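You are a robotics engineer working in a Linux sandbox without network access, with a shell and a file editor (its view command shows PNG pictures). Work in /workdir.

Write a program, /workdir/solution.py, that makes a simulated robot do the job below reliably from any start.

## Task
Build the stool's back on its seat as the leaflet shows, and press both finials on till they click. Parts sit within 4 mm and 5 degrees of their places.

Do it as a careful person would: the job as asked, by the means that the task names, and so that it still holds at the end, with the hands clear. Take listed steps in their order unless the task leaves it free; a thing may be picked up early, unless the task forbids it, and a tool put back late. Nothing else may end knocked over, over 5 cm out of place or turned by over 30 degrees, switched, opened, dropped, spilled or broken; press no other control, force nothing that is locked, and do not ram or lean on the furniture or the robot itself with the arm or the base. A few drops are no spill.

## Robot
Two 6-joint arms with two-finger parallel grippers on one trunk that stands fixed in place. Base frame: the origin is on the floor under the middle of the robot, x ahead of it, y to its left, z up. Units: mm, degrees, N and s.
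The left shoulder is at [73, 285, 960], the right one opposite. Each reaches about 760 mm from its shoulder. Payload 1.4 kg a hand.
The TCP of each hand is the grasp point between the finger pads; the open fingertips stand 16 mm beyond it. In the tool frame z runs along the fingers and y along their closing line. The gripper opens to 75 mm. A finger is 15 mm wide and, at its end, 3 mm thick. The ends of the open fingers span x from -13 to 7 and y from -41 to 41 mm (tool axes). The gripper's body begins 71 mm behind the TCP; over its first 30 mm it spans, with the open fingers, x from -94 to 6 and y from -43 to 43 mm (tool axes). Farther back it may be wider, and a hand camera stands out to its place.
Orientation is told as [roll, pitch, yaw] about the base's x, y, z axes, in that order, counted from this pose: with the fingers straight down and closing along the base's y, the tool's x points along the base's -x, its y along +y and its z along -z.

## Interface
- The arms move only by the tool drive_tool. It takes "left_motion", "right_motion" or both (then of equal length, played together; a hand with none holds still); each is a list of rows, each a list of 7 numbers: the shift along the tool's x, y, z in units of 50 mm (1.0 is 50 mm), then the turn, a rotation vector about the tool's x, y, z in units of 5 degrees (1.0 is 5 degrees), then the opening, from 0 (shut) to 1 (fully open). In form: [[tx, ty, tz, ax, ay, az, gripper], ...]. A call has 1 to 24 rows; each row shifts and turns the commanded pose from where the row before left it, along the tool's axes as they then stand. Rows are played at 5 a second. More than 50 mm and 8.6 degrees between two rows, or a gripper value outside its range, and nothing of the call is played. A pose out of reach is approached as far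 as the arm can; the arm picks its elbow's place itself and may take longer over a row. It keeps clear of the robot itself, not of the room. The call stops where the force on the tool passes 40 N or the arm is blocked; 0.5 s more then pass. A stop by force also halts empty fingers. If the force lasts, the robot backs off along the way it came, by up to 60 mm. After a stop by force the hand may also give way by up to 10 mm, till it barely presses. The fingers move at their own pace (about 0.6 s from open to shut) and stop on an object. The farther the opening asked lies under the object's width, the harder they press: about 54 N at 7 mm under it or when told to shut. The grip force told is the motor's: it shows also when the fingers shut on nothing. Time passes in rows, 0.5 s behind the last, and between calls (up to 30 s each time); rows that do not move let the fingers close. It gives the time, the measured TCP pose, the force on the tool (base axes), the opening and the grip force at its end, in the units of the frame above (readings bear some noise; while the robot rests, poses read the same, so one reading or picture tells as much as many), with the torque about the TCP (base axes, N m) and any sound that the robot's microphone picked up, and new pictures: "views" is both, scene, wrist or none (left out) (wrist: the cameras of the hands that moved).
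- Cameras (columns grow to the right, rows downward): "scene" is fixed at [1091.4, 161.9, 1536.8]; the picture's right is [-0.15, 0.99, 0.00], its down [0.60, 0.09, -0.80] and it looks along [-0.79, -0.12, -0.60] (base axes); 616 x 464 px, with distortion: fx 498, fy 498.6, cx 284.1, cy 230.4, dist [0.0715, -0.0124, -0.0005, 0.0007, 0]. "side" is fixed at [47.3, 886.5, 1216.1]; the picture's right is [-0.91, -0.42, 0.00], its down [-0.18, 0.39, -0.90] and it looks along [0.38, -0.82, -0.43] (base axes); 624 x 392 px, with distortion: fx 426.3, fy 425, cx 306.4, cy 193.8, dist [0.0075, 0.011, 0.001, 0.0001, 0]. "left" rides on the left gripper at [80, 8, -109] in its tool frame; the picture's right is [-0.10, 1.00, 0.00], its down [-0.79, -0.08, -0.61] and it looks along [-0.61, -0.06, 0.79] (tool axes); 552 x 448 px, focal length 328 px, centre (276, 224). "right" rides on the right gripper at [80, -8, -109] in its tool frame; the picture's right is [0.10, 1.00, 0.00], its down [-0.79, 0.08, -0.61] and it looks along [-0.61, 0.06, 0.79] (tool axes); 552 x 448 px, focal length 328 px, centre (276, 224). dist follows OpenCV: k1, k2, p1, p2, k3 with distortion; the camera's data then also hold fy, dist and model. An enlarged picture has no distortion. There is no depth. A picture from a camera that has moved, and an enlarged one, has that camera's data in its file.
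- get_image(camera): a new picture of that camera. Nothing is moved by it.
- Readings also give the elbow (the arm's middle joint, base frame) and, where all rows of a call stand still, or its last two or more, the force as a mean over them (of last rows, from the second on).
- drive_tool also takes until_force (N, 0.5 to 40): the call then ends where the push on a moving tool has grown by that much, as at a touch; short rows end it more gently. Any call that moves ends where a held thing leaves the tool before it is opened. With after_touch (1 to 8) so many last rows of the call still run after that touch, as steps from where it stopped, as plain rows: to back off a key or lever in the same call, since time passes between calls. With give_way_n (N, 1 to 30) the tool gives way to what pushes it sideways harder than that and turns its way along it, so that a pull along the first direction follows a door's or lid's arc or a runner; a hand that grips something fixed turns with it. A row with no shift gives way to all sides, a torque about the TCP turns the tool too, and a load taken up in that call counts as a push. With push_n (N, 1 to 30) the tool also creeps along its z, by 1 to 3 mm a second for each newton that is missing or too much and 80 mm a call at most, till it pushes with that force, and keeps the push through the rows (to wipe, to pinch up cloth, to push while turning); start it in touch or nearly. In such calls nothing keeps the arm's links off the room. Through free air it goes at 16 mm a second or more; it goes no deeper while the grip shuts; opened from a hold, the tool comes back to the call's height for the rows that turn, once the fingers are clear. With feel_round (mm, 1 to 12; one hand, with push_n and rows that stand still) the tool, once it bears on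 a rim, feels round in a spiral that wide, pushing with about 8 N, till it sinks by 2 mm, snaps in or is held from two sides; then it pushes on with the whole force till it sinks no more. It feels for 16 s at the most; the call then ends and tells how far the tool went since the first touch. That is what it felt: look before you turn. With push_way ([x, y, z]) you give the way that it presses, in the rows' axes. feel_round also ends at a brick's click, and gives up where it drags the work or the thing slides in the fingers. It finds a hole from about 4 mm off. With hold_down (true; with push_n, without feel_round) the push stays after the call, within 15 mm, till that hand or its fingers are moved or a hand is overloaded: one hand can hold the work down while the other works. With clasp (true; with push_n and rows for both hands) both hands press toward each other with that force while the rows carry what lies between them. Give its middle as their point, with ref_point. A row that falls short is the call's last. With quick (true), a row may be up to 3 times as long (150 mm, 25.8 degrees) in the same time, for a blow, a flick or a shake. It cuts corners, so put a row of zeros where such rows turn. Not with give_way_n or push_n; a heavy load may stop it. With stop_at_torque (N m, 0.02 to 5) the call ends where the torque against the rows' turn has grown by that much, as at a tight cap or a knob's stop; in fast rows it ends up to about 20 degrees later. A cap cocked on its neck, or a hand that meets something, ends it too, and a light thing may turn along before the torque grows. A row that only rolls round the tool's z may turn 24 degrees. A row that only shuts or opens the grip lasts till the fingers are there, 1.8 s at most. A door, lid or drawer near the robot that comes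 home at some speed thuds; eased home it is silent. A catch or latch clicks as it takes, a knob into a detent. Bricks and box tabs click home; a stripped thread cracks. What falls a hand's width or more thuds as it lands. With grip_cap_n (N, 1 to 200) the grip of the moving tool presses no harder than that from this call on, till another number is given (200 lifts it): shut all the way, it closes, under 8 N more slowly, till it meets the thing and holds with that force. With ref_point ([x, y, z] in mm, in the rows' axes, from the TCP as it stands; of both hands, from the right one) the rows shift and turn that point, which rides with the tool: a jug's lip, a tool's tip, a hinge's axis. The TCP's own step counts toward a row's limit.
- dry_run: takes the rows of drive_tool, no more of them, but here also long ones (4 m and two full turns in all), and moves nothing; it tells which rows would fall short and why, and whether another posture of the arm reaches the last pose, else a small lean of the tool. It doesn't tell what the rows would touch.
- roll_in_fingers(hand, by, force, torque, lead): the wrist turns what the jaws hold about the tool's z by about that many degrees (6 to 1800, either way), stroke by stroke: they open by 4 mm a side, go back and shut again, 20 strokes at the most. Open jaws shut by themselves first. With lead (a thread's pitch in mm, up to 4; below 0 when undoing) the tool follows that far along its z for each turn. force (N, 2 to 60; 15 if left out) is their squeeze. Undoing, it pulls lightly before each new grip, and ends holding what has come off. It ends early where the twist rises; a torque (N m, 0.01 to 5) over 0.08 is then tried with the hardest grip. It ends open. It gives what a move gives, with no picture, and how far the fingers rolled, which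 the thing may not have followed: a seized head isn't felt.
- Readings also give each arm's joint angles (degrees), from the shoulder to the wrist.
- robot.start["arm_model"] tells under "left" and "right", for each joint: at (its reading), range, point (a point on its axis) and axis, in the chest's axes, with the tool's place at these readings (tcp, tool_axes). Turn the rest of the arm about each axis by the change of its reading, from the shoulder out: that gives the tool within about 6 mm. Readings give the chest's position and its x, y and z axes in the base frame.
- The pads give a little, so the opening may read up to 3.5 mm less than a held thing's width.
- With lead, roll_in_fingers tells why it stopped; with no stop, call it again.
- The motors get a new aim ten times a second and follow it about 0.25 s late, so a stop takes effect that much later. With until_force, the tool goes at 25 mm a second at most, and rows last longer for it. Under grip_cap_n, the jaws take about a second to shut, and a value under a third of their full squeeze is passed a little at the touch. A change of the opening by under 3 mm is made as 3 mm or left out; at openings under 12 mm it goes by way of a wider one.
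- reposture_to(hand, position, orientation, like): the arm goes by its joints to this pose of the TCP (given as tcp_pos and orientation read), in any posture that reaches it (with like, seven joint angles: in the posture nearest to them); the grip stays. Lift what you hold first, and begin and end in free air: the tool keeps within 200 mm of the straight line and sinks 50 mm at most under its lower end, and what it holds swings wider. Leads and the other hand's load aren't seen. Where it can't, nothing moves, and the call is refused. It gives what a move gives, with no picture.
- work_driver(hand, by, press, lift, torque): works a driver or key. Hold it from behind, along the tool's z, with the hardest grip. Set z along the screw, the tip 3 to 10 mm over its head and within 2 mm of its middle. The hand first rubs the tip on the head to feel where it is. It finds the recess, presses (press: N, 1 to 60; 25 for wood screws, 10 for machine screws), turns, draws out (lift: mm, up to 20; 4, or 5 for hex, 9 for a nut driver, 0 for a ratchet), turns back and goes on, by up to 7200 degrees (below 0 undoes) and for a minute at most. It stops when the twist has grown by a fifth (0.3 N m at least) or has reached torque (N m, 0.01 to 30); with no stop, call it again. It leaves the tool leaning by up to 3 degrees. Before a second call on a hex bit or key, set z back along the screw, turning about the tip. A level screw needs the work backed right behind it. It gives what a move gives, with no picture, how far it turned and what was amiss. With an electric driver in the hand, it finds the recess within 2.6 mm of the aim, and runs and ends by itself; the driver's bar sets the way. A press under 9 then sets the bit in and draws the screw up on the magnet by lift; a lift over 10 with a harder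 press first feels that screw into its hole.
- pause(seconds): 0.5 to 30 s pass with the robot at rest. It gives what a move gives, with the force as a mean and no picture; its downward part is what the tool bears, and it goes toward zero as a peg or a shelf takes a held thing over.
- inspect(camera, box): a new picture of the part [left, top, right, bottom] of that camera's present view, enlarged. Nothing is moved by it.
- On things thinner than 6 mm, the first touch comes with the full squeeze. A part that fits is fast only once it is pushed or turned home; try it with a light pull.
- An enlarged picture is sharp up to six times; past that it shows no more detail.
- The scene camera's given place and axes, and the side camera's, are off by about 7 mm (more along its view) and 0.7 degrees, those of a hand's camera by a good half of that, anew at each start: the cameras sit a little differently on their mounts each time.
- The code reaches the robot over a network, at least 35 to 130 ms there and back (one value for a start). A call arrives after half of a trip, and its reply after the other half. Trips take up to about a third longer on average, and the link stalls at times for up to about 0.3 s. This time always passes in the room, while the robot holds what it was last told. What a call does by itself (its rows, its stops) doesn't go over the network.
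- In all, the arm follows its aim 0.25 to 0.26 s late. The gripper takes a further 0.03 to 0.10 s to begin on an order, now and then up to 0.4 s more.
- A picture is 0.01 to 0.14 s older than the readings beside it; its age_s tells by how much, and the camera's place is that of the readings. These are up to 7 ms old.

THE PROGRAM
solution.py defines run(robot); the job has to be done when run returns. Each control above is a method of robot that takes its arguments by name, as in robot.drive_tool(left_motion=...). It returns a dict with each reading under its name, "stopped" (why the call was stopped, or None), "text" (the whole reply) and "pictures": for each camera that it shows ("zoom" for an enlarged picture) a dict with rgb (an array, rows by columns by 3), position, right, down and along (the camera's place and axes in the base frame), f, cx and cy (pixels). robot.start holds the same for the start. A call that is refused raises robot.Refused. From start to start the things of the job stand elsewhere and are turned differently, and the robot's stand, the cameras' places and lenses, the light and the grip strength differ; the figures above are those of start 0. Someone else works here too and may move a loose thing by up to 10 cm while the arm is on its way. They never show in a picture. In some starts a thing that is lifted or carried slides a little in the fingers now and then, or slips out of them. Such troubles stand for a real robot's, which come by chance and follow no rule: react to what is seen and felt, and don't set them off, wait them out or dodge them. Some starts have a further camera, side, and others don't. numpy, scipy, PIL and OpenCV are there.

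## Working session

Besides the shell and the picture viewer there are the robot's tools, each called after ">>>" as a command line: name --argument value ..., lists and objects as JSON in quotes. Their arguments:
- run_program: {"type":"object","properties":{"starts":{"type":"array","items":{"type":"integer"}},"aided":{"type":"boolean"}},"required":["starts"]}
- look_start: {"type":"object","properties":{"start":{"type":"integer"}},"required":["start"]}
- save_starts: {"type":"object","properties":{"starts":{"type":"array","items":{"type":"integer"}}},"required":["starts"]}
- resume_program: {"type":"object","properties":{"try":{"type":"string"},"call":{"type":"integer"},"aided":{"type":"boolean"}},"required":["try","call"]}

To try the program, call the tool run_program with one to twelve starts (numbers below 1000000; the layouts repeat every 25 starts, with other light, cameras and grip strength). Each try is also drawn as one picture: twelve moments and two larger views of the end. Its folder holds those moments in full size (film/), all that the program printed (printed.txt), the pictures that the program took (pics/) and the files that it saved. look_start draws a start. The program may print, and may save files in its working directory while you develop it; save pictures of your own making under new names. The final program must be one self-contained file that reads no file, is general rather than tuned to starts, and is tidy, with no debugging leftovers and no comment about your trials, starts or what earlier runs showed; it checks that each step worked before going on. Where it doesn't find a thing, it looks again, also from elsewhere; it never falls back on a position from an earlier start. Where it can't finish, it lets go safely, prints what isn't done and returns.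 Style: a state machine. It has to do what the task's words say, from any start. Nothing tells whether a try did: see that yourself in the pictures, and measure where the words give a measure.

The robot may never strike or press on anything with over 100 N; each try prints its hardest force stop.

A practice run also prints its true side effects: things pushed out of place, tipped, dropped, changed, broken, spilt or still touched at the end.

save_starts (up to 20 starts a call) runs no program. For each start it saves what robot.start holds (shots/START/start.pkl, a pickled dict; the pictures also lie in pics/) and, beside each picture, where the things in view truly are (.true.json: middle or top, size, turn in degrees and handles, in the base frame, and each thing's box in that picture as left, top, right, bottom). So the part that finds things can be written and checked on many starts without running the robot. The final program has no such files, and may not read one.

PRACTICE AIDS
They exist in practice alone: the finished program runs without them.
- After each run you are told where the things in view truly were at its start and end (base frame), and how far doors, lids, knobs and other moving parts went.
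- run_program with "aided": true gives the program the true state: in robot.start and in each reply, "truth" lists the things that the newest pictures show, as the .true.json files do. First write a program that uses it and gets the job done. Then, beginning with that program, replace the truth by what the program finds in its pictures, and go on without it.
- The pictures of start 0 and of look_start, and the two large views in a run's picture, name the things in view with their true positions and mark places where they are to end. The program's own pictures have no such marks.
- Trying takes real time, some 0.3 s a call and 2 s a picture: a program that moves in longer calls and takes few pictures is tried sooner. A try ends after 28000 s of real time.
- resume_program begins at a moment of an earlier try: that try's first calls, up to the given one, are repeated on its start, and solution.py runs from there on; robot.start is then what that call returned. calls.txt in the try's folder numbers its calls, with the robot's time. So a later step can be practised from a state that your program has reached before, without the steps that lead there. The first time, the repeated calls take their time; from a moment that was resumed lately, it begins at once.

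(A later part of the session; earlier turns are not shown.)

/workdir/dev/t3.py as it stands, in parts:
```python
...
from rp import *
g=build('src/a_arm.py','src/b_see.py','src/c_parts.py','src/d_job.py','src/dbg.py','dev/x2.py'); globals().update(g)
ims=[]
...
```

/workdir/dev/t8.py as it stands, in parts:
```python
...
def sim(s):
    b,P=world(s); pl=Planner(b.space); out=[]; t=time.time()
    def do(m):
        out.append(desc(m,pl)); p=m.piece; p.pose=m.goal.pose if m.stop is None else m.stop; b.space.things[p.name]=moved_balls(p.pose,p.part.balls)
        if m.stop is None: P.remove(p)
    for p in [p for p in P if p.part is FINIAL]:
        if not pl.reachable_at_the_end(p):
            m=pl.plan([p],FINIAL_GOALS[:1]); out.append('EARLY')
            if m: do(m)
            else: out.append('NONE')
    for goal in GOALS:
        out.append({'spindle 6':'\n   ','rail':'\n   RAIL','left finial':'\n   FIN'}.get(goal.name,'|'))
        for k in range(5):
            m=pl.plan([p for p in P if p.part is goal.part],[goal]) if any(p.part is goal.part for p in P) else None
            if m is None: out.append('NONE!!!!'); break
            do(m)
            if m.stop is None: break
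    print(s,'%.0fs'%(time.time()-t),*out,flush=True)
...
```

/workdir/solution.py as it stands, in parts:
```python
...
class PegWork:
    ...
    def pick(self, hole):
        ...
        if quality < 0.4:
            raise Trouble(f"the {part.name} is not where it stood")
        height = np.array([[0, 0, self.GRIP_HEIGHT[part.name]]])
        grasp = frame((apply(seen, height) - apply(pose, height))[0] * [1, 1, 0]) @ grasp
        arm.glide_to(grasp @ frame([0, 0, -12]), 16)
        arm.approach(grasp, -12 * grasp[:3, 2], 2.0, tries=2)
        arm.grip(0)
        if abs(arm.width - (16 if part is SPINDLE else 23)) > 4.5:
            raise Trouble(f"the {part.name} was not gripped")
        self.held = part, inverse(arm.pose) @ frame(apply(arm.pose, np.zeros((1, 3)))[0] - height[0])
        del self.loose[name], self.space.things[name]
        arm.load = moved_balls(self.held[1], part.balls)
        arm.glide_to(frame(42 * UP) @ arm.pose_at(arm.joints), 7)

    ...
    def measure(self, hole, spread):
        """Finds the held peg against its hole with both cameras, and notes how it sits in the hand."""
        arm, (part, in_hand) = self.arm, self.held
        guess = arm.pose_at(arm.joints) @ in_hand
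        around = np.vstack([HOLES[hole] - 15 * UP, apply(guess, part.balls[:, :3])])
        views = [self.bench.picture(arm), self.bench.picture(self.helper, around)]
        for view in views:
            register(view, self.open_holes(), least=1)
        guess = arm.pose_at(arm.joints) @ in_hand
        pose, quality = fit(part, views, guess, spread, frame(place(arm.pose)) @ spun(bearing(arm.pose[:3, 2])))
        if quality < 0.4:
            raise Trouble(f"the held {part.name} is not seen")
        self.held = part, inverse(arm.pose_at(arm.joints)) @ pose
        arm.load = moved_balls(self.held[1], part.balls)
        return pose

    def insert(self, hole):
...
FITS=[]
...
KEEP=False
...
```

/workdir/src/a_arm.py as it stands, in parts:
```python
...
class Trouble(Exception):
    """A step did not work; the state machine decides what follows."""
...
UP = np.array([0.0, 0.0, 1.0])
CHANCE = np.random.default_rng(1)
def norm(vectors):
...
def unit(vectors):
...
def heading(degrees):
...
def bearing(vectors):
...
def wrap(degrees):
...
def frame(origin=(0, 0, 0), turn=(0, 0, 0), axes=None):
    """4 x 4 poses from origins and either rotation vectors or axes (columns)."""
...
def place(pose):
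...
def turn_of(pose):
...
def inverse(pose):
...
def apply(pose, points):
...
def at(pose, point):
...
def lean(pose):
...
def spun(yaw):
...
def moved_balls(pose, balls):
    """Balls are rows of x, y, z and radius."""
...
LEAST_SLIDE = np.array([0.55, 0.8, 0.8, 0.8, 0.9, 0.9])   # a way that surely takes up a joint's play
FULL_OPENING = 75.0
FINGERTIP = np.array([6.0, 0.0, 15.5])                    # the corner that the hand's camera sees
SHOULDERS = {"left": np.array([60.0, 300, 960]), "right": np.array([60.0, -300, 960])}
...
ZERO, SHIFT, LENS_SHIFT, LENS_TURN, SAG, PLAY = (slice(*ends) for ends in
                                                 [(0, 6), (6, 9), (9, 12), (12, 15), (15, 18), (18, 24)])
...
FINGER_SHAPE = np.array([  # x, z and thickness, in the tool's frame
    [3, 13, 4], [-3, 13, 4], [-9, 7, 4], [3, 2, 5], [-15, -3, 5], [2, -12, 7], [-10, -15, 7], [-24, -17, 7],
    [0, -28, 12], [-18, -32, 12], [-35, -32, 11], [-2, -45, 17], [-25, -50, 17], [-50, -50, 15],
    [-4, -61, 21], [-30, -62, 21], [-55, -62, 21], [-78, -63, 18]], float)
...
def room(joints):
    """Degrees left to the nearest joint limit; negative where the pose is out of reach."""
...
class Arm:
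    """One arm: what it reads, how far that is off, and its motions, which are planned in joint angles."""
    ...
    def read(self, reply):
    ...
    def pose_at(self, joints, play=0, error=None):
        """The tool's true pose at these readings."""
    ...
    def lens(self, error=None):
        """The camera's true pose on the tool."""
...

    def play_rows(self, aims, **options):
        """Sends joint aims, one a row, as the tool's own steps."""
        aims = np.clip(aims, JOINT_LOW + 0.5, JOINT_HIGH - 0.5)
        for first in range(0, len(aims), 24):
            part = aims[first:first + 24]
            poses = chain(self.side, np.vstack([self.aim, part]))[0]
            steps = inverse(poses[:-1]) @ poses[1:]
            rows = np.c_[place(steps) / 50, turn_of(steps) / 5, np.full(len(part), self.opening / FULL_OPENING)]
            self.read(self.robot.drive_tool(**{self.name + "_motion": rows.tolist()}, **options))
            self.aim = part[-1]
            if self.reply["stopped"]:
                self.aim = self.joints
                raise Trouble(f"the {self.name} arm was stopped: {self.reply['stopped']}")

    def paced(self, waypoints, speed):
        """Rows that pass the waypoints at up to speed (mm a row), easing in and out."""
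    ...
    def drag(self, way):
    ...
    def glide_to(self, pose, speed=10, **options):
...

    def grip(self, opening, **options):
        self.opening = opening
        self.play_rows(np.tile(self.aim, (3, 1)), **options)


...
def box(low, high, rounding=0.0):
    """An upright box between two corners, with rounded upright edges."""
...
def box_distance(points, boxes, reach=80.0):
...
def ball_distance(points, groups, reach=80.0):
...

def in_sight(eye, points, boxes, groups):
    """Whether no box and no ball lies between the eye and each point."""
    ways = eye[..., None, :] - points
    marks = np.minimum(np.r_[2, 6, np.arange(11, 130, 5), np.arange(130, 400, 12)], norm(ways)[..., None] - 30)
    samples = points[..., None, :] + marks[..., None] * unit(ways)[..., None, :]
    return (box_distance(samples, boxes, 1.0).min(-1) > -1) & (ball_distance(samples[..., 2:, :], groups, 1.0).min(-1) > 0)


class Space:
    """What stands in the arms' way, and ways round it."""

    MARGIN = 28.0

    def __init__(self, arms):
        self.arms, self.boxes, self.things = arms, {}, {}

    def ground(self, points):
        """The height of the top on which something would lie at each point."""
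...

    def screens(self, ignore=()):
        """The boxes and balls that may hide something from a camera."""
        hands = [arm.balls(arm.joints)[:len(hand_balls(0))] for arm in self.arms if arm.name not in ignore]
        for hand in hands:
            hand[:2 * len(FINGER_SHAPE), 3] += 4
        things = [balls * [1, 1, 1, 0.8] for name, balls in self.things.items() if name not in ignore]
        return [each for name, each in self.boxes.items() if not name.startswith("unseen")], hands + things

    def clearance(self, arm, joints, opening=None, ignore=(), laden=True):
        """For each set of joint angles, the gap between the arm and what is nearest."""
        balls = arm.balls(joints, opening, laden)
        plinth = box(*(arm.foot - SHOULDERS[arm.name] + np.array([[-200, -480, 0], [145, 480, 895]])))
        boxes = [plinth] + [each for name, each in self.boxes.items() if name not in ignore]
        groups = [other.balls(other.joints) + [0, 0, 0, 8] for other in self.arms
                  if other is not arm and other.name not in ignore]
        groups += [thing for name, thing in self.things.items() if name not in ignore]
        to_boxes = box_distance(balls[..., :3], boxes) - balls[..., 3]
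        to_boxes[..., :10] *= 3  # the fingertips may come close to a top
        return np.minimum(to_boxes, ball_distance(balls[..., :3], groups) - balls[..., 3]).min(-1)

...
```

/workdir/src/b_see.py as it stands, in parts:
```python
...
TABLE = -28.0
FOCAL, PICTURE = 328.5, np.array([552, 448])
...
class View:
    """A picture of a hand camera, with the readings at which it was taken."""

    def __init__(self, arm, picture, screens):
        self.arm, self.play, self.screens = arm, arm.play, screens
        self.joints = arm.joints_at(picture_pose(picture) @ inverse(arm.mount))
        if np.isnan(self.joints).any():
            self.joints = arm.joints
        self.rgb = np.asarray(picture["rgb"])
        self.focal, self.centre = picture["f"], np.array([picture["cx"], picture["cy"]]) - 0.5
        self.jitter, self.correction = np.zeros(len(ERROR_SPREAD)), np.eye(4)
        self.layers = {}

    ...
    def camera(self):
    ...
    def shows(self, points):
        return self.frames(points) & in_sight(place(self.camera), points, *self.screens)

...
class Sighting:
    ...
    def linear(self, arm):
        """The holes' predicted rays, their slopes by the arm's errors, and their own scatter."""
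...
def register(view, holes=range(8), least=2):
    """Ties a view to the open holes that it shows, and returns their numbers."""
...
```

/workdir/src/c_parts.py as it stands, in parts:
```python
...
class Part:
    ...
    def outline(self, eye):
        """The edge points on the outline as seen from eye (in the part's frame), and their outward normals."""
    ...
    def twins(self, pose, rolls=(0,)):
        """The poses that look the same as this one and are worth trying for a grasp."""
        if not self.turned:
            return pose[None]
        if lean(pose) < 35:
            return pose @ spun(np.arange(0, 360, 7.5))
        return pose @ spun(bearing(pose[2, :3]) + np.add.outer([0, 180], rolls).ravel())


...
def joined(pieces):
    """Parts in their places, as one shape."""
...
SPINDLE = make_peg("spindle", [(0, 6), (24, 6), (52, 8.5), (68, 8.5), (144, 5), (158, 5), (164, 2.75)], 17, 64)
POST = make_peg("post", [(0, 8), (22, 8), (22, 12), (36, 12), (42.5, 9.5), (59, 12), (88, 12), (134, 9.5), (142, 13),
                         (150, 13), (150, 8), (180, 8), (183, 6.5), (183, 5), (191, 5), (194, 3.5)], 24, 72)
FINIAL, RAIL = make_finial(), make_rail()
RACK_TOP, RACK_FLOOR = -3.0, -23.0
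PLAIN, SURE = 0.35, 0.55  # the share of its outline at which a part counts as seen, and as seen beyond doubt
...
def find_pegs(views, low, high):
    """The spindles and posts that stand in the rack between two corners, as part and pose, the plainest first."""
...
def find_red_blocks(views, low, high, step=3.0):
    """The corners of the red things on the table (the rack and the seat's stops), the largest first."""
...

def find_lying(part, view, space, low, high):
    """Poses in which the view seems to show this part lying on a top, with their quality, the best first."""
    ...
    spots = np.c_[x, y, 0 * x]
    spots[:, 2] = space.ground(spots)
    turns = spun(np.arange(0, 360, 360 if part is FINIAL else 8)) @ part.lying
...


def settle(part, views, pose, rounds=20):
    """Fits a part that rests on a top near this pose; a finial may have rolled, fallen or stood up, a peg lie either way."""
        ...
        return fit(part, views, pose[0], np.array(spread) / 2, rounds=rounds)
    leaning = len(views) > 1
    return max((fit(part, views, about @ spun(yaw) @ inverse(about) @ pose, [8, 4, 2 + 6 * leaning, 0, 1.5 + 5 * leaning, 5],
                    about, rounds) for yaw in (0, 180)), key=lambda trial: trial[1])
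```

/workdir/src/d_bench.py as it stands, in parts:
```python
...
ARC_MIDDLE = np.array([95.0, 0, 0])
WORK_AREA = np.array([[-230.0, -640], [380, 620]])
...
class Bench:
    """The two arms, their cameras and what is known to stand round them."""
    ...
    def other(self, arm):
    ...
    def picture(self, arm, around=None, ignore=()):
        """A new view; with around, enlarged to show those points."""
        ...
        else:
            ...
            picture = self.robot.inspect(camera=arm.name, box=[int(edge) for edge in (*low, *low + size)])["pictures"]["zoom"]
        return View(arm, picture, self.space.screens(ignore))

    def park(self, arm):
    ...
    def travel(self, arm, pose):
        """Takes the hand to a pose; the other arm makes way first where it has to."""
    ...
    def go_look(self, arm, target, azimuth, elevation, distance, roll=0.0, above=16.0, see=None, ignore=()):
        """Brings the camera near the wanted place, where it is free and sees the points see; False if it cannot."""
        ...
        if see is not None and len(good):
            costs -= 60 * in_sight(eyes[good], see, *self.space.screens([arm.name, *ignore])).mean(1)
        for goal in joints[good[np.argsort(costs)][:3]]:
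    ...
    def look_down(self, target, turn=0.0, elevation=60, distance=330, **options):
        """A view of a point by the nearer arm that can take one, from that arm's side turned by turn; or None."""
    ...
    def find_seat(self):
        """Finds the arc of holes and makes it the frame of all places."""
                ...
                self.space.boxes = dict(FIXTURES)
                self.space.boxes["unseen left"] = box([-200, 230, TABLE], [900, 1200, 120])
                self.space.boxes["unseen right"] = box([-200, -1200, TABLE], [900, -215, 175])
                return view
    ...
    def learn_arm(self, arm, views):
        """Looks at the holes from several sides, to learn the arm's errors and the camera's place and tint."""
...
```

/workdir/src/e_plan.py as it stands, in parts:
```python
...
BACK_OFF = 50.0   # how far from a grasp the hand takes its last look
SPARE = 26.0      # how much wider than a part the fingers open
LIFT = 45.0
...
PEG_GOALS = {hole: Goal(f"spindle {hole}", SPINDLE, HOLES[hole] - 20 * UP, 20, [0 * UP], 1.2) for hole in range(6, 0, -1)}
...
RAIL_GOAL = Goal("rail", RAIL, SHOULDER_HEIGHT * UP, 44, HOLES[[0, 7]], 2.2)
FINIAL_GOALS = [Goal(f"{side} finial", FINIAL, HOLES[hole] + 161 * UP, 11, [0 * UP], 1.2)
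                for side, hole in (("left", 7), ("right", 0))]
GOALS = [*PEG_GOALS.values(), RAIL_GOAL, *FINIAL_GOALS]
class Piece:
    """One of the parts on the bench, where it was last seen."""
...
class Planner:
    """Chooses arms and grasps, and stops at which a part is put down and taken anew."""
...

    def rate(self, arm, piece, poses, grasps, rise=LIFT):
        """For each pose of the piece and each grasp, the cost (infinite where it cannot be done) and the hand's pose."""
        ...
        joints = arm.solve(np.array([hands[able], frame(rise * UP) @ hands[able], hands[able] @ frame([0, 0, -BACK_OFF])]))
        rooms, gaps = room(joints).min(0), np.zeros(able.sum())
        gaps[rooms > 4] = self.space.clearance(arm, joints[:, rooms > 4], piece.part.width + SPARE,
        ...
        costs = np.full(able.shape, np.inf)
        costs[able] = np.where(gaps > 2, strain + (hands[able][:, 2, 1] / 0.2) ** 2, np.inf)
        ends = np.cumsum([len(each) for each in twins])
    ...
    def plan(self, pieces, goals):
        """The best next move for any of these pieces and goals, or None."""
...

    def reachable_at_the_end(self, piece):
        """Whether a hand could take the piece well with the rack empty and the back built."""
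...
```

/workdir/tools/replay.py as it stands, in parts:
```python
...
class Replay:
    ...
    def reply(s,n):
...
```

```bash
cd /workdir; python - <<'E'
s=open('src/a_arm.py').read()
old=s[s.index("    def screens("):s.index("    def clearance(")]
new='''    def in_sight(self, eye, points, hands, ignore=()):
        """Whether nothing lies between the eye and each point; hands are balls."""
        ways = eye[..., None, :] - points
        marks = np.minimum(np.r_[2, 6, np.arange(11, 130, 5), np.arange(130, 400, 12)], norm(ways)[..., None] - 30)
        samples = points[..., None, :] + marks[..., None] * unit(ways)[..., None, :]
        boxes = [each for name, each in self.boxes.items() if not name.startswith("unseen")]
        things = [balls * [1, 1, 1, 0.8] for name, balls in self.things.items() if name not in ignore]
        return ((box_distance(samples, boxes, 1.0).min(-1) > -1)
                & (ball_distance(samples[..., 2:, :], hands + things, 1.0).min(-1) > 0))

'''
s=s.replace(old,new)
s=s.replace(s[s.index("def in_sight(eye, points, boxes"):s.index("class Space:")],"")
s=s.replace('''    def play_rows(''','''    def screen(self):
        """The hand as balls that cover all it hides from a camera."""
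        balls = self.balls(self.joints, laden=False)
        balls[:2 * len(FINGER_SHAPE), 3] += 4
        return balls

    def play_rows(''')
s=s.replace('''    def grip(self, opening, **options):
        self.opening = opening
        self.play_rows(np.tile(self.aim, (3, 1)), **options)
''','''    def shift(self, way, speed=10):
        self.glide_to(frame(way) @ self.pose_at(self.joints), speed)

    def lean_on(self, rest, force):
        """From the joint angles rest, at which the hand touches, bends the joints as a downward push of force asks."""
        heights = place(self.pose_at(rest + np.vstack([np.zeros(6), 0.1 * np.eye(6)])))[:, 2]
        bend = -force * (heights[1:] - heights[0]) / 0.1 / STIFFNESS
        self.play_rows(self.paced(np.array([self.aim, rest + bend + self.drag(bend)]), 6))

    def grip(self, opening):
        self.opening = opening
        self.play_rows(np.tile(self.aim, (3, 1)))
''')
s=s.replace("FULL_OPENING = 75.0\n","STIFFNESS = np.array([24.0, 24, 24, 3, 3, 3])              # N mm for a degree, a degree\nFULL_OPENING = 75.0\n")
open('src/a_arm.py','w').write(s)

s=open('src/b_see.py').read()
s=s.replace('''    def __init__(self, arm, picture, screens):
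        self.arm, self.play, self.screens = arm, arm.play, screens''','''    def __init__(self, arm, picture, space, ignore=()):
        self.arm, self.play, self.space, self.ignore = arm, arm.play, space, ignore
        self.hands = [each.screen() for each in space.arms]''')
s=s.replace("in_sight(place(self.camera), points, *self.screens)","self.space.in_sight(place(self.camera), points, self.hands, self.ignore)")
open('src/b_see.py','w').write(s)

s=open('src/c_parts.py').read()
s=s.replace("def find_lying(part, view, space, low, high):","def find_lying(part, view, low, high):").replace("= space.ground(spots)","= view.space.ground(spots)")
s=s.replace('''    leaning = len(views) > 1
''','''    if lean(pose) < 35:
        return fit(part, views, pose, [3, 3, 2, 1, 1, 0], rounds=rounds)
    leaning = len(views) > 1
''')
open('src/c_parts.py','w').write(s)

s=open('src/d_bench.py').read()
s=s.replace("View(arm, picture, self.space.screens(ignore))","View(arm, picture, self.space, ignore)")
s=s.replace("in_sight(eyes[good], see, *self.space.screens([arm.name, *ignore])).mean(1)","self.space.in_sight(eyes[good], see, [self.other(arm).screen()], ignore).mean(1)")
s+='''
    def survey(self, views):
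        """Maps the rack and the seat's stops and adds to the views; returns the pegs in the rack as part and pose."""
        for x, y in [(20, 350), (40, -340), (200, -300)]:
            views += filter(None, [self.look_down(np.array([x, y, TABLE]), 0, 58, 470)])
        blocks = find_red_blocks(views, *WORK_AREA)
        if not blocks or (blocks[0][1] - blocks[0][0]).min() < 90:
            raise Trouble("the rack was not found")
        middle, rack_views = np.r_[np.mean(blocks[0], 0), 40], []
        for turn in (-15, 35, -52):
            rack_views += filter(None, [self.look_down(middle, turn, 50, 400, above=17)])
        if len(rack_views) < 2:
            raise Trouble("the rack could not be looked at")
        views += rack_views
        for number, (low, high) in enumerate(find_red_blocks(views, *WORK_AREA)):
            self.space.boxes[f"block {number}"] = box([*low, TABLE], [*high, -12 if number else RACK_TOP])
        low, high, _ = self.space.boxes["block 0"]
        return find_pegs(rack_views, low - 10, high + 10)
'''
open('src/d_bench.py','w').write(s)

s=open('src/e_plan.py').read()
old=s[s.index("    def reachable_at_the_end"):]
new='''    def ease(self, piece):
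        return min((self.rate(arm, piece, [piece.pose], piece.part.grasps)[0] + piece.part.grasp_costs).min()
                   for arm in self.space.arms)

    def gets_shut_in(self, piece):
        """Whether the piece is easier to take now than with the rack empty and the back built."""
        things, now = self.space.things, self.ease(piece)
        self.space.things = {goal.name: moved_balls(goal.pose, goal.part.balls) for goal in GOALS}
        later, self.space.things = self.ease(piece), things
        return now + 1.5 < later
'''
s=s.replace(old,new)
open('src/e_plan.py','w').write(s)
E
sed -i 's/if not pl.reachable_at_the_end(p):/if pl.gets_shut_in(p):/' dev/t8.py
cat > src/f_job.py <<'E'


# ----------------------------------------------------------------------------------- state machine

SEARCH_SPOTS = [(x, y) for x in (-100, 80, 250) for y in (-480, -250, 0, 300) if x < 200 or y < 100]
BACK_PEGS = joined([(goal.part, goal.pose) for goal in PEG_GOALS.values()])


class Job:
    """Each state is a method that returns the next state; a Trouble leads to recover."""

    def __init__(self, robot):
        self.bench = Bench(robot)
        self.space, self.planner = self.bench.space, Planner(self.bench.space)
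        self.views, self.loose, self.placed = [], [], {}
        self.piece_count, self.rack_places, self.early = 0, [], []
        self.piece = self.move = self.in_hand = self.target = None
        self.lost_at, self.spots_left = ARC_MIDDLE, None
        self.setbacks = 0

    def run(self, state):
        while state is not None:
            try:
                state = state()
            except Trouble as trouble:
                print(trouble)
                self.setbacks += 1
                state = self.recover if self.setbacks < 10 and self.rack_places else self.give_up

    # ---- what is known

    @property
    def open_goals(self):
        """The goals that may be worked on now: the next one, or both finials."""
        goals = [goal for goal in GOALS if goal not in self.placed]
        return goals if goals and goals[0].part is FINIAL else goals[:1]

    def note(self, piece, pose):
        piece.pose = pose
        self.space.things[piece.name] = moved_balls(pose, piece.part.balls)

    def add(self, part, pose):
        self.piece_count += 1
        piece = Piece(f"{part.name} no. {self.piece_count}", part, pose)
        self.loose.append(piece)
        self.note(piece, pose)
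        return piece

    def forget(self, piece):
        self.loose.remove(piece)
        self.space.things.pop(piece.name, None)
        self.lost_at = at(piece.pose, piece.part.middle)

    def is_new(self, part, pose, ignore=None):
        """Whether no known piece is in this place."""
        others = [balls for name, balls in self.space.things.items() if name != ignore]
        return np.median(ball_distance(apply(pose, part.balls[:, :3]), others)) > 4

    # ---- states: getting to know the bench

    def learn(self):
        bench = self.bench
        self.views = bench.learn_arm(bench.left, [bench.find_seat()])
        bench.park(bench.left)
        self.views += bench.learn_arm(bench.right, [])
        return self.survey

    def survey(self):
        for part, pose in self.bench.survey(self.views):
            self.add(part, pose).fresh = True
            self.rack_places.append(pose)
        for part, count in ((RAIL, 1), (FINIAL, 2)):
            found = [pair for view in self.views for pair in find_lying(part, view, *WORK_AREA)]
            middles = np.array([at(pose, part.middle) for pose, _ in found]).reshape(-1, 3)
            support = (cdist(middles, middles) < 20) @ np.array([quality - PLAIN for _, quality in found])
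            for number in sorted(range(len(found)), key=lambda k: -support[k] - found[k][1]):
                if count and support[number] > SURE - PLAIN and self.is_new(part, found[number][0]):
                    self.add(part, found[number][0])
                    count -= 1
        del self.space.boxes["unseen left"], self.space.boxes["unseen right"]
        self.views = []
        self.early = [piece for piece in self.loose if piece.part is FINIAL and self.planner.gets_shut_in(piece)]
        return self.choose

    def choose(self):
        """Picks the next piece and its move."""
        self.early = [piece for piece in self.early if piece in self.loose]
        goals = FINIAL_GOALS if self.early else self.open_goals
        if not goals:
            return self.finish
        pieces = self.early or [piece for piece in self.loose if piece.part is goals[0].part]
        if not pieces:
            return self.search
        if not any(piece.fresh for piece in pieces):
            self.piece = pieces[0]
            return self.look
        self.move = self.planner.plan([piece for piece in pieces if piece.fresh], goals)
        if self.move is None:
            self.early = []
            for piece in pieces:
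                piece.fresh = False
            self.loose.append(self.loose.pop(self.loose.index(pieces[0])))
            raise Trouble(f"no way was found to move a {goals[0].part.name}")
        self.piece = self.move.piece
        return self.take

    def look(self):
        """Looks closely at a loose piece, which may have been moved."""
        piece, part = self.piece, self.piece.part
        middle, points = at(piece.pose, part.middle), apply(piece.pose, part.balls[:, :3] + 6 * UP)
        elevation, distance, turns = {FINIAL: (66, 250, [0]), RAIL: (62, 420, [0])}.get(part, (52, 330, [-25, 25]))
        views = [self.bench.look_down(middle, turn + 20 * (self.setbacks % 3 - (self.setbacks % 3 == 2) * 3), elevation,
                                      distance, see=points, ignore=[piece.name]) for turn in turns]
        views = [view for view in views if view]
        if not views:
            self.forget(piece)
            raise Trouble(f"the {part.name} cannot be looked at")
        pose, quality = settle(part, views, piece.pose)
        if quality < SURE:
            others = [pair for pair in find_lying(part, views[-1], middle[:2] - 170, middle[:2] + 170)
                      if self.is_new(part, pair[0], piece.name)]
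            pose, quality = max([(pose, quality)] + others, key=lambda pair: pair[1])
        if quality < PLAIN:
            self.forget(piece)
            raise Trouble(f"the {part.name} is not where it was")
        piece.fresh = norm(at(pose, part.middle) - middle) < 45
        self.note(piece, pose)
        return self.choose

    def search(self):
        """Looks over the bench, place by place and twice over, for a piece of the kind that is needed next."""
        part = self.open_goals[0].part
        if self.spots_left is None:
            spots = [self.lost_at[:2]] + sorted(SEARCH_SPOTS, key=lambda spot: norm(spot - self.lost_at[:2]))
            self.spots_left = [(np.r_[spot, TABLE], turn) for turn in (0, 35, -35) for spot in spots]
        while self.spots_left:
            view = self.bench.look_down(*self.spots_left.pop(0), 58, 430)
            if view is None:
                continue
            found = find_lying(part, view, *WORK_AREA)
            if part in (SPINDLE, POST):
                upright = self.rack_places + [goal.pose for goal in PEG_GOALS.values()]
                found += [settle(part, [view], pose, 10) for pose in upright if self.is_new(part, pose)]
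            for pose, quality in sorted(found, key=lambda pair: -pair[1]):
                if quality > (PLAIN + SURE) / 2 and self.is_new(part, pose):
                    self.add(part, pose)
                    return self.choose
        print(f"a {part.name} was not found")
        return self.give_up

    # ---- states: moving a piece

    def take(self):
        piece, part, arm, hand = self.piece, self.piece.part, self.move.arm, self.move.hand
        arm.opening, piece.fresh = part.width + SPARE, False
        self.bench.travel(arm, hand @ frame([0, 0, -BACK_OFF]))
        view = self.bench.picture(arm, ignore=[piece.name])
        standing = part.turned and lean(piece.pose) < 35
        spread = {FINIAL: [4, 4, 1.5, 0, 0, 0], RAIL: [4, 4, 1.5, 0.4, 0.4, 1.5]}.get(
            part, [2.5, 2.5, 1, 0.7, 0.7, 0] if standing else [4, 4, 1.5, 0.5, 0.5, 2.5])
        seen, quality = fit(part, [view], piece.pose, spread)
        if quality < PLAIN:
            raise Trouble(f"the {part.name} is not seen in front of the hand")
        hand = seen @ inverse(piece.pose) @ hand
        arm.glide_to(hand @ frame([0, 0, -12]), 16)
        arm.approach(hand, -12 * hand[:3, 2], 1.8, tries=2)
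        arm.grip(0)
        if not -5.5 < arm.width - part.width < (11 if part is FINIAL else 3):
            raise Trouble(f"the {part.name} was not gripped")
        off = inverse(arm.pose_at(arm.joints)) @ hand
        self.hold(frame(place(off) * [1, 0, 1], turn_of(off) * [0, 1, 0]) @ inverse(hand) @ seen)
        del self.space.things[piece.name]
        arm.shift(LIFT * UP, 7)
        return self.fit_in if self.move.stop is None else self.set_down

    def hold(self, in_hand):
        self.in_hand = in_hand
        self.move.arm.load = np.zeros((0, 4)) if in_hand is None else moved_balls(in_hand, self.piece.part.balls)

    @property
    def held_pose(self):
        return self.move.arm.pose_at(self.move.arm.joints) @ self.in_hand

    def hand_for(self, rise):
        """The hand's pose that holds the piece at this height over its target."""
        return frame(rise * UP) @ self.target @ inverse(self.in_hand)

    def carry(self, poses, rise):
        """Takes the held piece to rise above the first of these poses at which the hand can put it down."""
        arm = self.move.arm
        for pose in poses:
            cost, hand = self.planner.rate(arm, self.piece, [pose], inverse(self.in_hand)[None], rise, least_gap=-6)
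            if np.isfinite(cost[0, 0]):
                self.target = hand[0, 0] @ self.in_hand
                return self.bench.travel(arm, self.hand_for(rise))
        raise Trouble(f"the {self.piece.part.name} cannot be put there as it is held")

    def measure(self, views, doubt):
        """Finds how the held piece sits in the hand; it may have slid."""
        arm, part = self.move.arm, self.piece.part
        about = frame(place(arm.pose)) @ spun(bearing(arm.pose[:3, 1]) - 90)
        spread = np.array([1.5, 1.2, 1.5, 0.5, 3 if part is FINIAL else 1, 0 if part.turned else 0.6])
        pose, quality = fit(part, views, self.held_pose, spread * [doubt, 1, doubt, 1.5, doubt, 1.5], about)
        if quality < SURE:
            pose, quality = max((pose, quality), fit(part, views, self.held_pose, spread * [6, 1.5, 6, 3, 8, 3], about, 28),
                                key=lambda pair: pair[1])
        if quality < PLAIN:
            raise Trouble(f"the held {part.name} is not seen")
        self.hold(inverse(arm.pose_at(arm.joints)) @ pose)

    def let_go(self):
        arm, piece = self.move.arm, self.piece
        arm.grip(piece.part.width + SPARE)
        self.hold(None)
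        self.note(piece, self.target)
        arm.glide_to(arm.pose_at(arm.joints) @ frame([0, 0, -BACK_OFF]), 12)

    def set_down(self):
        """Puts the piece down at a stop, to take it anew."""
        arm, piece = self.move.arm, self.piece
        self.carry([self.move.stop], 30)
        arm.glide_to(self.hand_for(-2), 6)
        for _ in range(2):
            if at(self.held_pose, piece.part.middle)[2] - at(self.target, piece.part.middle)[2] > 0.5:
                arm.shift(-5 * UP, 4)
        self.let_go()
        self.early = [other for other in self.early if other is not piece]
        self.loose.insert(0, self.loose.pop(self.loose.index(piece)))
        return self.choose

    def post_observer(self):
        """Sets the other hand's camera where it sees the piece meet its mate from the side."""
        arm, goal = self.move.arm, self.move.goal
        observer, marks = self.bench.other(arm), apply(goal.pose, goal.marks) + goal.entry * UP
        middle, observer.opening = marks.mean(0), FULL_OPENING
        behind = bearing(place(arm.pose @ arm.lens()) - middle)
        azimuth = min(behind + 75, behind - 75, key=lambda side: abs(wrap(side - bearing(observer.foot - middle))))
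        see = (marks[:, None] + np.outer([1, 8, 20, 35], UP)).reshape(-1, 3)
        wishes = [(middle + 40 * heading(0), bearing(observer.foot - middle), 28, 430)] if goal is RAIL_GOAL else []
        wishes += [(middle + 25 * UP, azimuth, 22, 290), (middle + 25 * UP, bearing(observer.foot - middle), 30, 330)]
        if not any(self.bench.go_look(observer, *wish, above=13, see=see) for wish in wishes):
            raise Trouble("the other camera finds no place to watch from")

    def both_views(self, pose):
        """Views of the piece near this pose by both hands, each tied to what the piece is to meet."""
        arm, piece, goal = self.move.arm, self.piece, self.move.goal
        marks = apply(goal.pose, goal.marks) + goal.entry * UP
        around = np.vstack([marks - 20 * UP, marks - 60 * UP * (goal.part in (RAIL, FINIAL)), apply(pose, piece.part.balls[:, :3])])
        views = [self.bench.picture(arm, ignore=[piece.name]), self.bench.picture(self.bench.other(arm), around, [piece.name])]
        for view in views:
            if goal in PEG_GOALS.values():
                register(view, [hole for hole, each in PEG_GOALS.items() if each not in self.placed], least=1)
                continue
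            found, quality = fit(BACK_PEGS, [view], np.eye(4), [2, 2, 2, 0.3, 0.3, 0.3], frame(marks.mean(0)))
            view.correction = inverse(found) if quality > PLAIN else np.eye(4)
        return views

    def fit_in(self):
        """Lines the piece up over its place with both cameras and lowers it, again if it does not go in."""
        arm, goal = self.move.arm, self.move.goal
        self.carry([goal.pose], goal.entry + 25)
        self.post_observer()
        self.measure(self.both_views(self.held_pose), 2.5)
        for attempt in range(8):
            arm.approach(self.hand_for(goal.entry + 7), 18 * UP, 0.75 * goal.tolerance, apply(self.in_hand, goal.marks))
            self.measure(self.both_views(self.held_pose), 1)
            misses = apply(self.held_pose, goal.marks) - apply(goal.pose, goal.marks)
            if norm(misses[:, :2]).max() > goal.tolerance * (1 + attempt / 5) or lean(self.held_pose) > 2 + 4 * (goal.part is FINIAL):
                continue
            arm.glide_to(self.hand_for(-2), 4)
            if (apply(self.held_pose, goal.marks) - apply(goal.pose, goal.marks))[:, 2].min() < goal.entry - 5:
                return self.press if goal.part is FINIAL else self.check
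            arm.glide_to(self.hand_for(goal.entry + 12), 6)
        raise Trouble(f"the {goal.name} does not go in")

    def press(self):
        """Pushes the finial down, harder and harder, till it clicks."""
        arm = self.move.arm
        rest = arm.joints
        for force in range(8, 37, 4):
            arm.lean_on(rest, force)
            if "click" in arm.reply["text"]:
                break
        clicked = "click" in arm.reply["text"]
        arm.lean_on(arm.joints, 0)
        if not clicked:
            raise Trouble("the finial does not click")
        return self.check

    def check(self):
        """Lets go and makes sure that the piece sits in its place."""
        piece, goal = self.piece, self.move.goal
        self.let_go()
        spread = [1.5, 1.5, 5, 1.5, 1.5, 0 if piece.part.turned else 0.7]
        pose, quality = fit(piece.part, self.both_views(self.target), self.target, spread, frame(at(goal.pose, goal.marks.mean(0))))
        misses = apply(pose, goal.marks) - apply(goal.pose, goal.marks)
        if quality < PLAIN or norm(misses).max() > 3.5 or lean(pose) > 4.5:
            self.note(piece, pose)
            raise Trouble(f"the {goal.name} does not sit right")
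        self.note(piece, goal.pose)
        self.loose.remove(piece)
        self.placed[goal] = piece
        self.setbacks, self.spots_left = 0, None
        return self.choose

    # ---- states: setbacks and the end

    def recover(self):
        return self.give_up

    def give_up(self):
        print("not done:", ", ".join(goal.name for goal in GOALS if goal not in self.placed))
        return None

    def finish(self):
        for arm in self.bench.arms:
            self.bench.park(arm)
        return None


def run(robot):
    job = Job(robot)
    job.run(job.learn)
E
python - <<'E'
s=open('/workdir/src/e_plan.py').read()
s=s.replace("def rate(self, arm, piece, poses, grasps, rise=LIFT):","def rate(self, arm, piece, poses, grasps, rise=LIFT, least_gap=2):")
s=s.replace("rooms, gaps = room(joints).min(0), np.zeros(able.sum())","rooms, gaps = room(joints).min(0), np.full(able.sum(), -99.0)")
s=s.replace("np.where(gaps > 2,","np.where(gaps > least_gap,")
open('/workdir/src/e_plan.py','w').write(s)
E
cat > src/dbg.py <<'E'


# ===== development only
import pickle, traceback, time, io, base64, zlib, sys
np.set_printoptions(precision=1, suppress=True, linewidth=200)
class Logged:
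    def __init__(s, robot):
        s.r = robot; s.start = robot.start; s.Refused = robot.Refused; s.log = []; s.clock = 0
        s.log.append(dict(name='start', kw={}, reply=s.strip(robot.start)))
    def strip(s, r):
        e = {k: v for k, v in r.items() if k != 'pictures'}
        e['pictures'] = {c: {k: v for k, v in p.items() if k != 'rgb'} for c, p in r.get('pictures', {}).items()}
        return e
    def __getattr__(s, name):
        if name.startswith('__'): raise AttributeError(name)
        def call(**kw):
            try: r = getattr(s.r, name)(**kw)
            except s.Refused as e:
                s.log.append(dict(name=name, kw=kw, refused=str(e))); print('REFUSED', name, e); raise
            s.log.append(dict(name=name, kw=kw, reply=s.strip(r)))
            if r.get('stopped'): print('STOPPED', s.n, r['stopped'])
            for k in r:
                if 'sound' in k or 'hear' in k: print('  SOUND', s.n, k, r[k])
            if 'clock' in r: s.clock = r['clock']
            return r
        return call
    @property
    def n(s): return len(s.log) - 1 + OFFSET
    @property
    def real(s): return type(s.r).__name__ != 'Replay'
    def save(s):
        if s.real: pickle.dump(s.log, open('log.pkl', 'wb'))
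OFFSET = 0; RESUME = None; KEEP = False; FITS = []; STOP_AT = None; JOB = [None]
def show(a):
    print(a.name,len(a.sightings),'zero',a.error[ZERO],'foot',a.foot,'lens',a.error[9:15],'sag',a.error[SAG],'white',a.white*100, *['%d:%.1f'%(len(s.holes),np.sqrt(((s.seen.ravel()-s.linear(a)[0])**2).mean())*FOCAL) for s in a.sightings[:12]])
def ori(p): return 'lean %.1f@%d yaw %.1f'%(lean(p),bearing(p[:3,2]),bearing(p[:3,0]))
_fit=fit
def fit(part,views,pose,spread,about=None,rounds=20):
    r=_fit(part,views,pose,spread,about,rounds)
    if rounds>=20:
        print('   fit',part.name,'#%d'%views[0].arm.robot.n,''.join(v.arm.name[0] for v in views),place(r[0]),'moved',at(r[0],part.middle)-at(pose,part.middle),ori(r[0]),'q %.2f'%r[1])
    if KEEP and (rounds>=20 or KEEP>1): FITS.append((part,views,pose,r,views[0].arm.robot.n,[v.camera for v in views],[v.shows(apply(r[0],part.outline(place(inverse(r[0])@v.camera))[0])) for v in views]))
    return r
_approach=Arm.approach
def approach(s,pose,back,tolerance,points=((0,0,0),),tries=3):
    n=s.robot.n; _approach(s,pose,back,tolerance,points,tries); P=np.array(points,float)
    print('   approach',s.name,s.robot.n-n,'miss',*(apply(s.pose_at(s.joints),P)-apply(pose,P)),'bias',s.bias)
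Arm.approach=approach
_lean_on=Arm.lean_on
def lean_on(s,rest,force):
    _lean_on(s,rest,force); print('   lean',force,'tcp',place(s.pose_at(s.joints))-place(s.pose_at(rest)),'turn',turn_of(s.pose_at(s.joints)@inverse(s.pose_at(rest))),'F',s.force,'w',s.width)
Arm.lean_on=lean_on
_let_go=Job.let_go
def let_go(s):
    a=s.move.arm; print('   release: off',at(s.held_pose,s.piece.part.middle)-at(s.target,s.piece.part.middle),ori(s.held_pose),'F',a.force,'w',a.width); _let_go(s)
Job.let_go=let_go
def named(): return {**{p.name:p for p in (SPINDLE,POST,RAIL,FINIAL)},**{'g '+g.name:g for g in GOALS}}
def dump(job):
    ids={id(v):k for k,v in named().items()}; ids[id(job.bench.robot)]='robot'
    class P(pickle.Pickler):
        def persistent_id(s,o):
            if isinstance(o,type) and globals().get(o.__name__) is o and o.__module__==Job.__module__: return 'class '+o.__name__
            return ids.get(id(o))
    f=io.BytesIO(); keep=[(a,a.reply) for a in job.bench.arms]
    for a,_ in keep: a.reply={k:v for k,v in a.reply.items() if k!='pictures'}
    P(f,2).dump((job,CHANCE.bit_generator.state))
    for a,r in keep: a.reply=r
    return base64.b85encode(zlib.compress(f.getvalue()))
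def load(text,robot):
    class U(pickle.Unpickler):
        def persistent_load(s,k): return robot if k=='robot' else globals()[k[6:]] if k.startswith('class ') else named()[k]
    job,CHANCE.bit_generator.state=U(io.BytesIO(zlib.decompress(base64.b85decode(text)))).load()
    for k,v in Job(robot).__dict__.items() if 'left' in robot.start.get('pictures',{}) and 'right' in robot.start['pictures'] else getattr(Job,'DEFAULTS',{}).items(): job.__dict__.setdefault(k,v)
    return job
def true_things(robot):
    for e in robot.log[::-1]:
        if 'truth' in e.get('reply',{}): return e['reply']['truth']
    return []
def traced(name):
    f=getattr(Job,name)
    def state(s):
        rb=s.bench.robot; m=s.move; extra=''
        if name=='take':
            G=inverse(m.piece.pose)@m.hand
            extra='%s %s at %s cost %.0f tilt %d head %d -> %s'%(m.arm.name,m.piece.name,at(m.piece.pose,m.piece.part.middle),m.cost,(180-lean(m.hand))*(1 if m.hand[2,0]<0 else -1),bearing(m.hand[:3,1])-90,m.goal.name if m.stop is None else (at(m.stop,m.piece.part.middle),round(lean(m.stop))))
        if name!='choose': print('%s #%d t=%.0f'%(name.upper(),rb.n,rb.clock),extra)
        if rb.real and name not in('learn','survey'):
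            STATES[rb.n,name]=dump(s); pickle.dump(STATES,open('states.pkl','wb')); rb.save()
        if STOP_AT and STOP_AT(s,name): return None
        r=f(s)
        if name=='learn': [show(a) for a in s.bench.arms]
        if name=='survey':
            print('  boxes',[(k,*b[0][:2].round().tolist(),*b[1][:2].round().tolist()) for k,b in s.space.boxes.items() if 'block' in k])
            print('  ',*['%s %s'%(p.part.name[:3],at(p.pose,p.part.middle)[:2])+(' %d'%bearing(p.pose[:3,2 if p.part.turned else 0]) if p.part in(RAIL,FINIAL) else '') for p in s.loose],'early',[p.name for p in s.early])
        return r
    setattr(Job,name,state)
STATES={}
for _n in 'learn survey choose look search take set_down fit_in press seat check recover put_away give_up finish'.split():
    if hasattr(Job,_n): traced(_n)
def run(robot):
    robot=Logged(robot)
    try:
        job=JOB[0]=load(RESUME[1],robot) if RESUME else Job(robot)
        job.run(getattr(job,RESUME[0] if RESUME else 'learn'))
        print('END #%d t=%.0f placed %d'%(robot.n,robot.clock,len(job.placed)))
    except Exception: traceback.print_exc(file=sys.stdout)
    finally: robot.save()
E
cat > tools/res.py <<'E'
"""res.py RUN call [state] [extra.py]: builds solution.py to resume RUN at that call"""
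import sys,pickle,glob,os
D,n=sys.argv[1],int(sys.argv[2]); S=pickle.load(open(glob.glob(f'/workdir/runs/{D}*')[0]+'/states.pkl','rb'))
keys=[k for k in S if k[0]==n and (len(sys.argv)<4 or k[1]==sys.argv[3])]; print(keys); k=keys[0]
open('/workdir/dev/resume.py','w').write(f"RESUME=({k[1]!r},{S[k]!r}); OFFSET={n}\n")
os.system('sh /workdir/tools/b.sh dev/resume.py '+' '.join(sys.argv[4:]))
E
echo "STOP_AT=lambda s,n: n=='fit_in' and len(s.placed)>=1" > dev/stop1.py; sh tools/b.sh dev/stop1.py; wc solution.py
```

```text
 1674 10421 87904 solution.py
```

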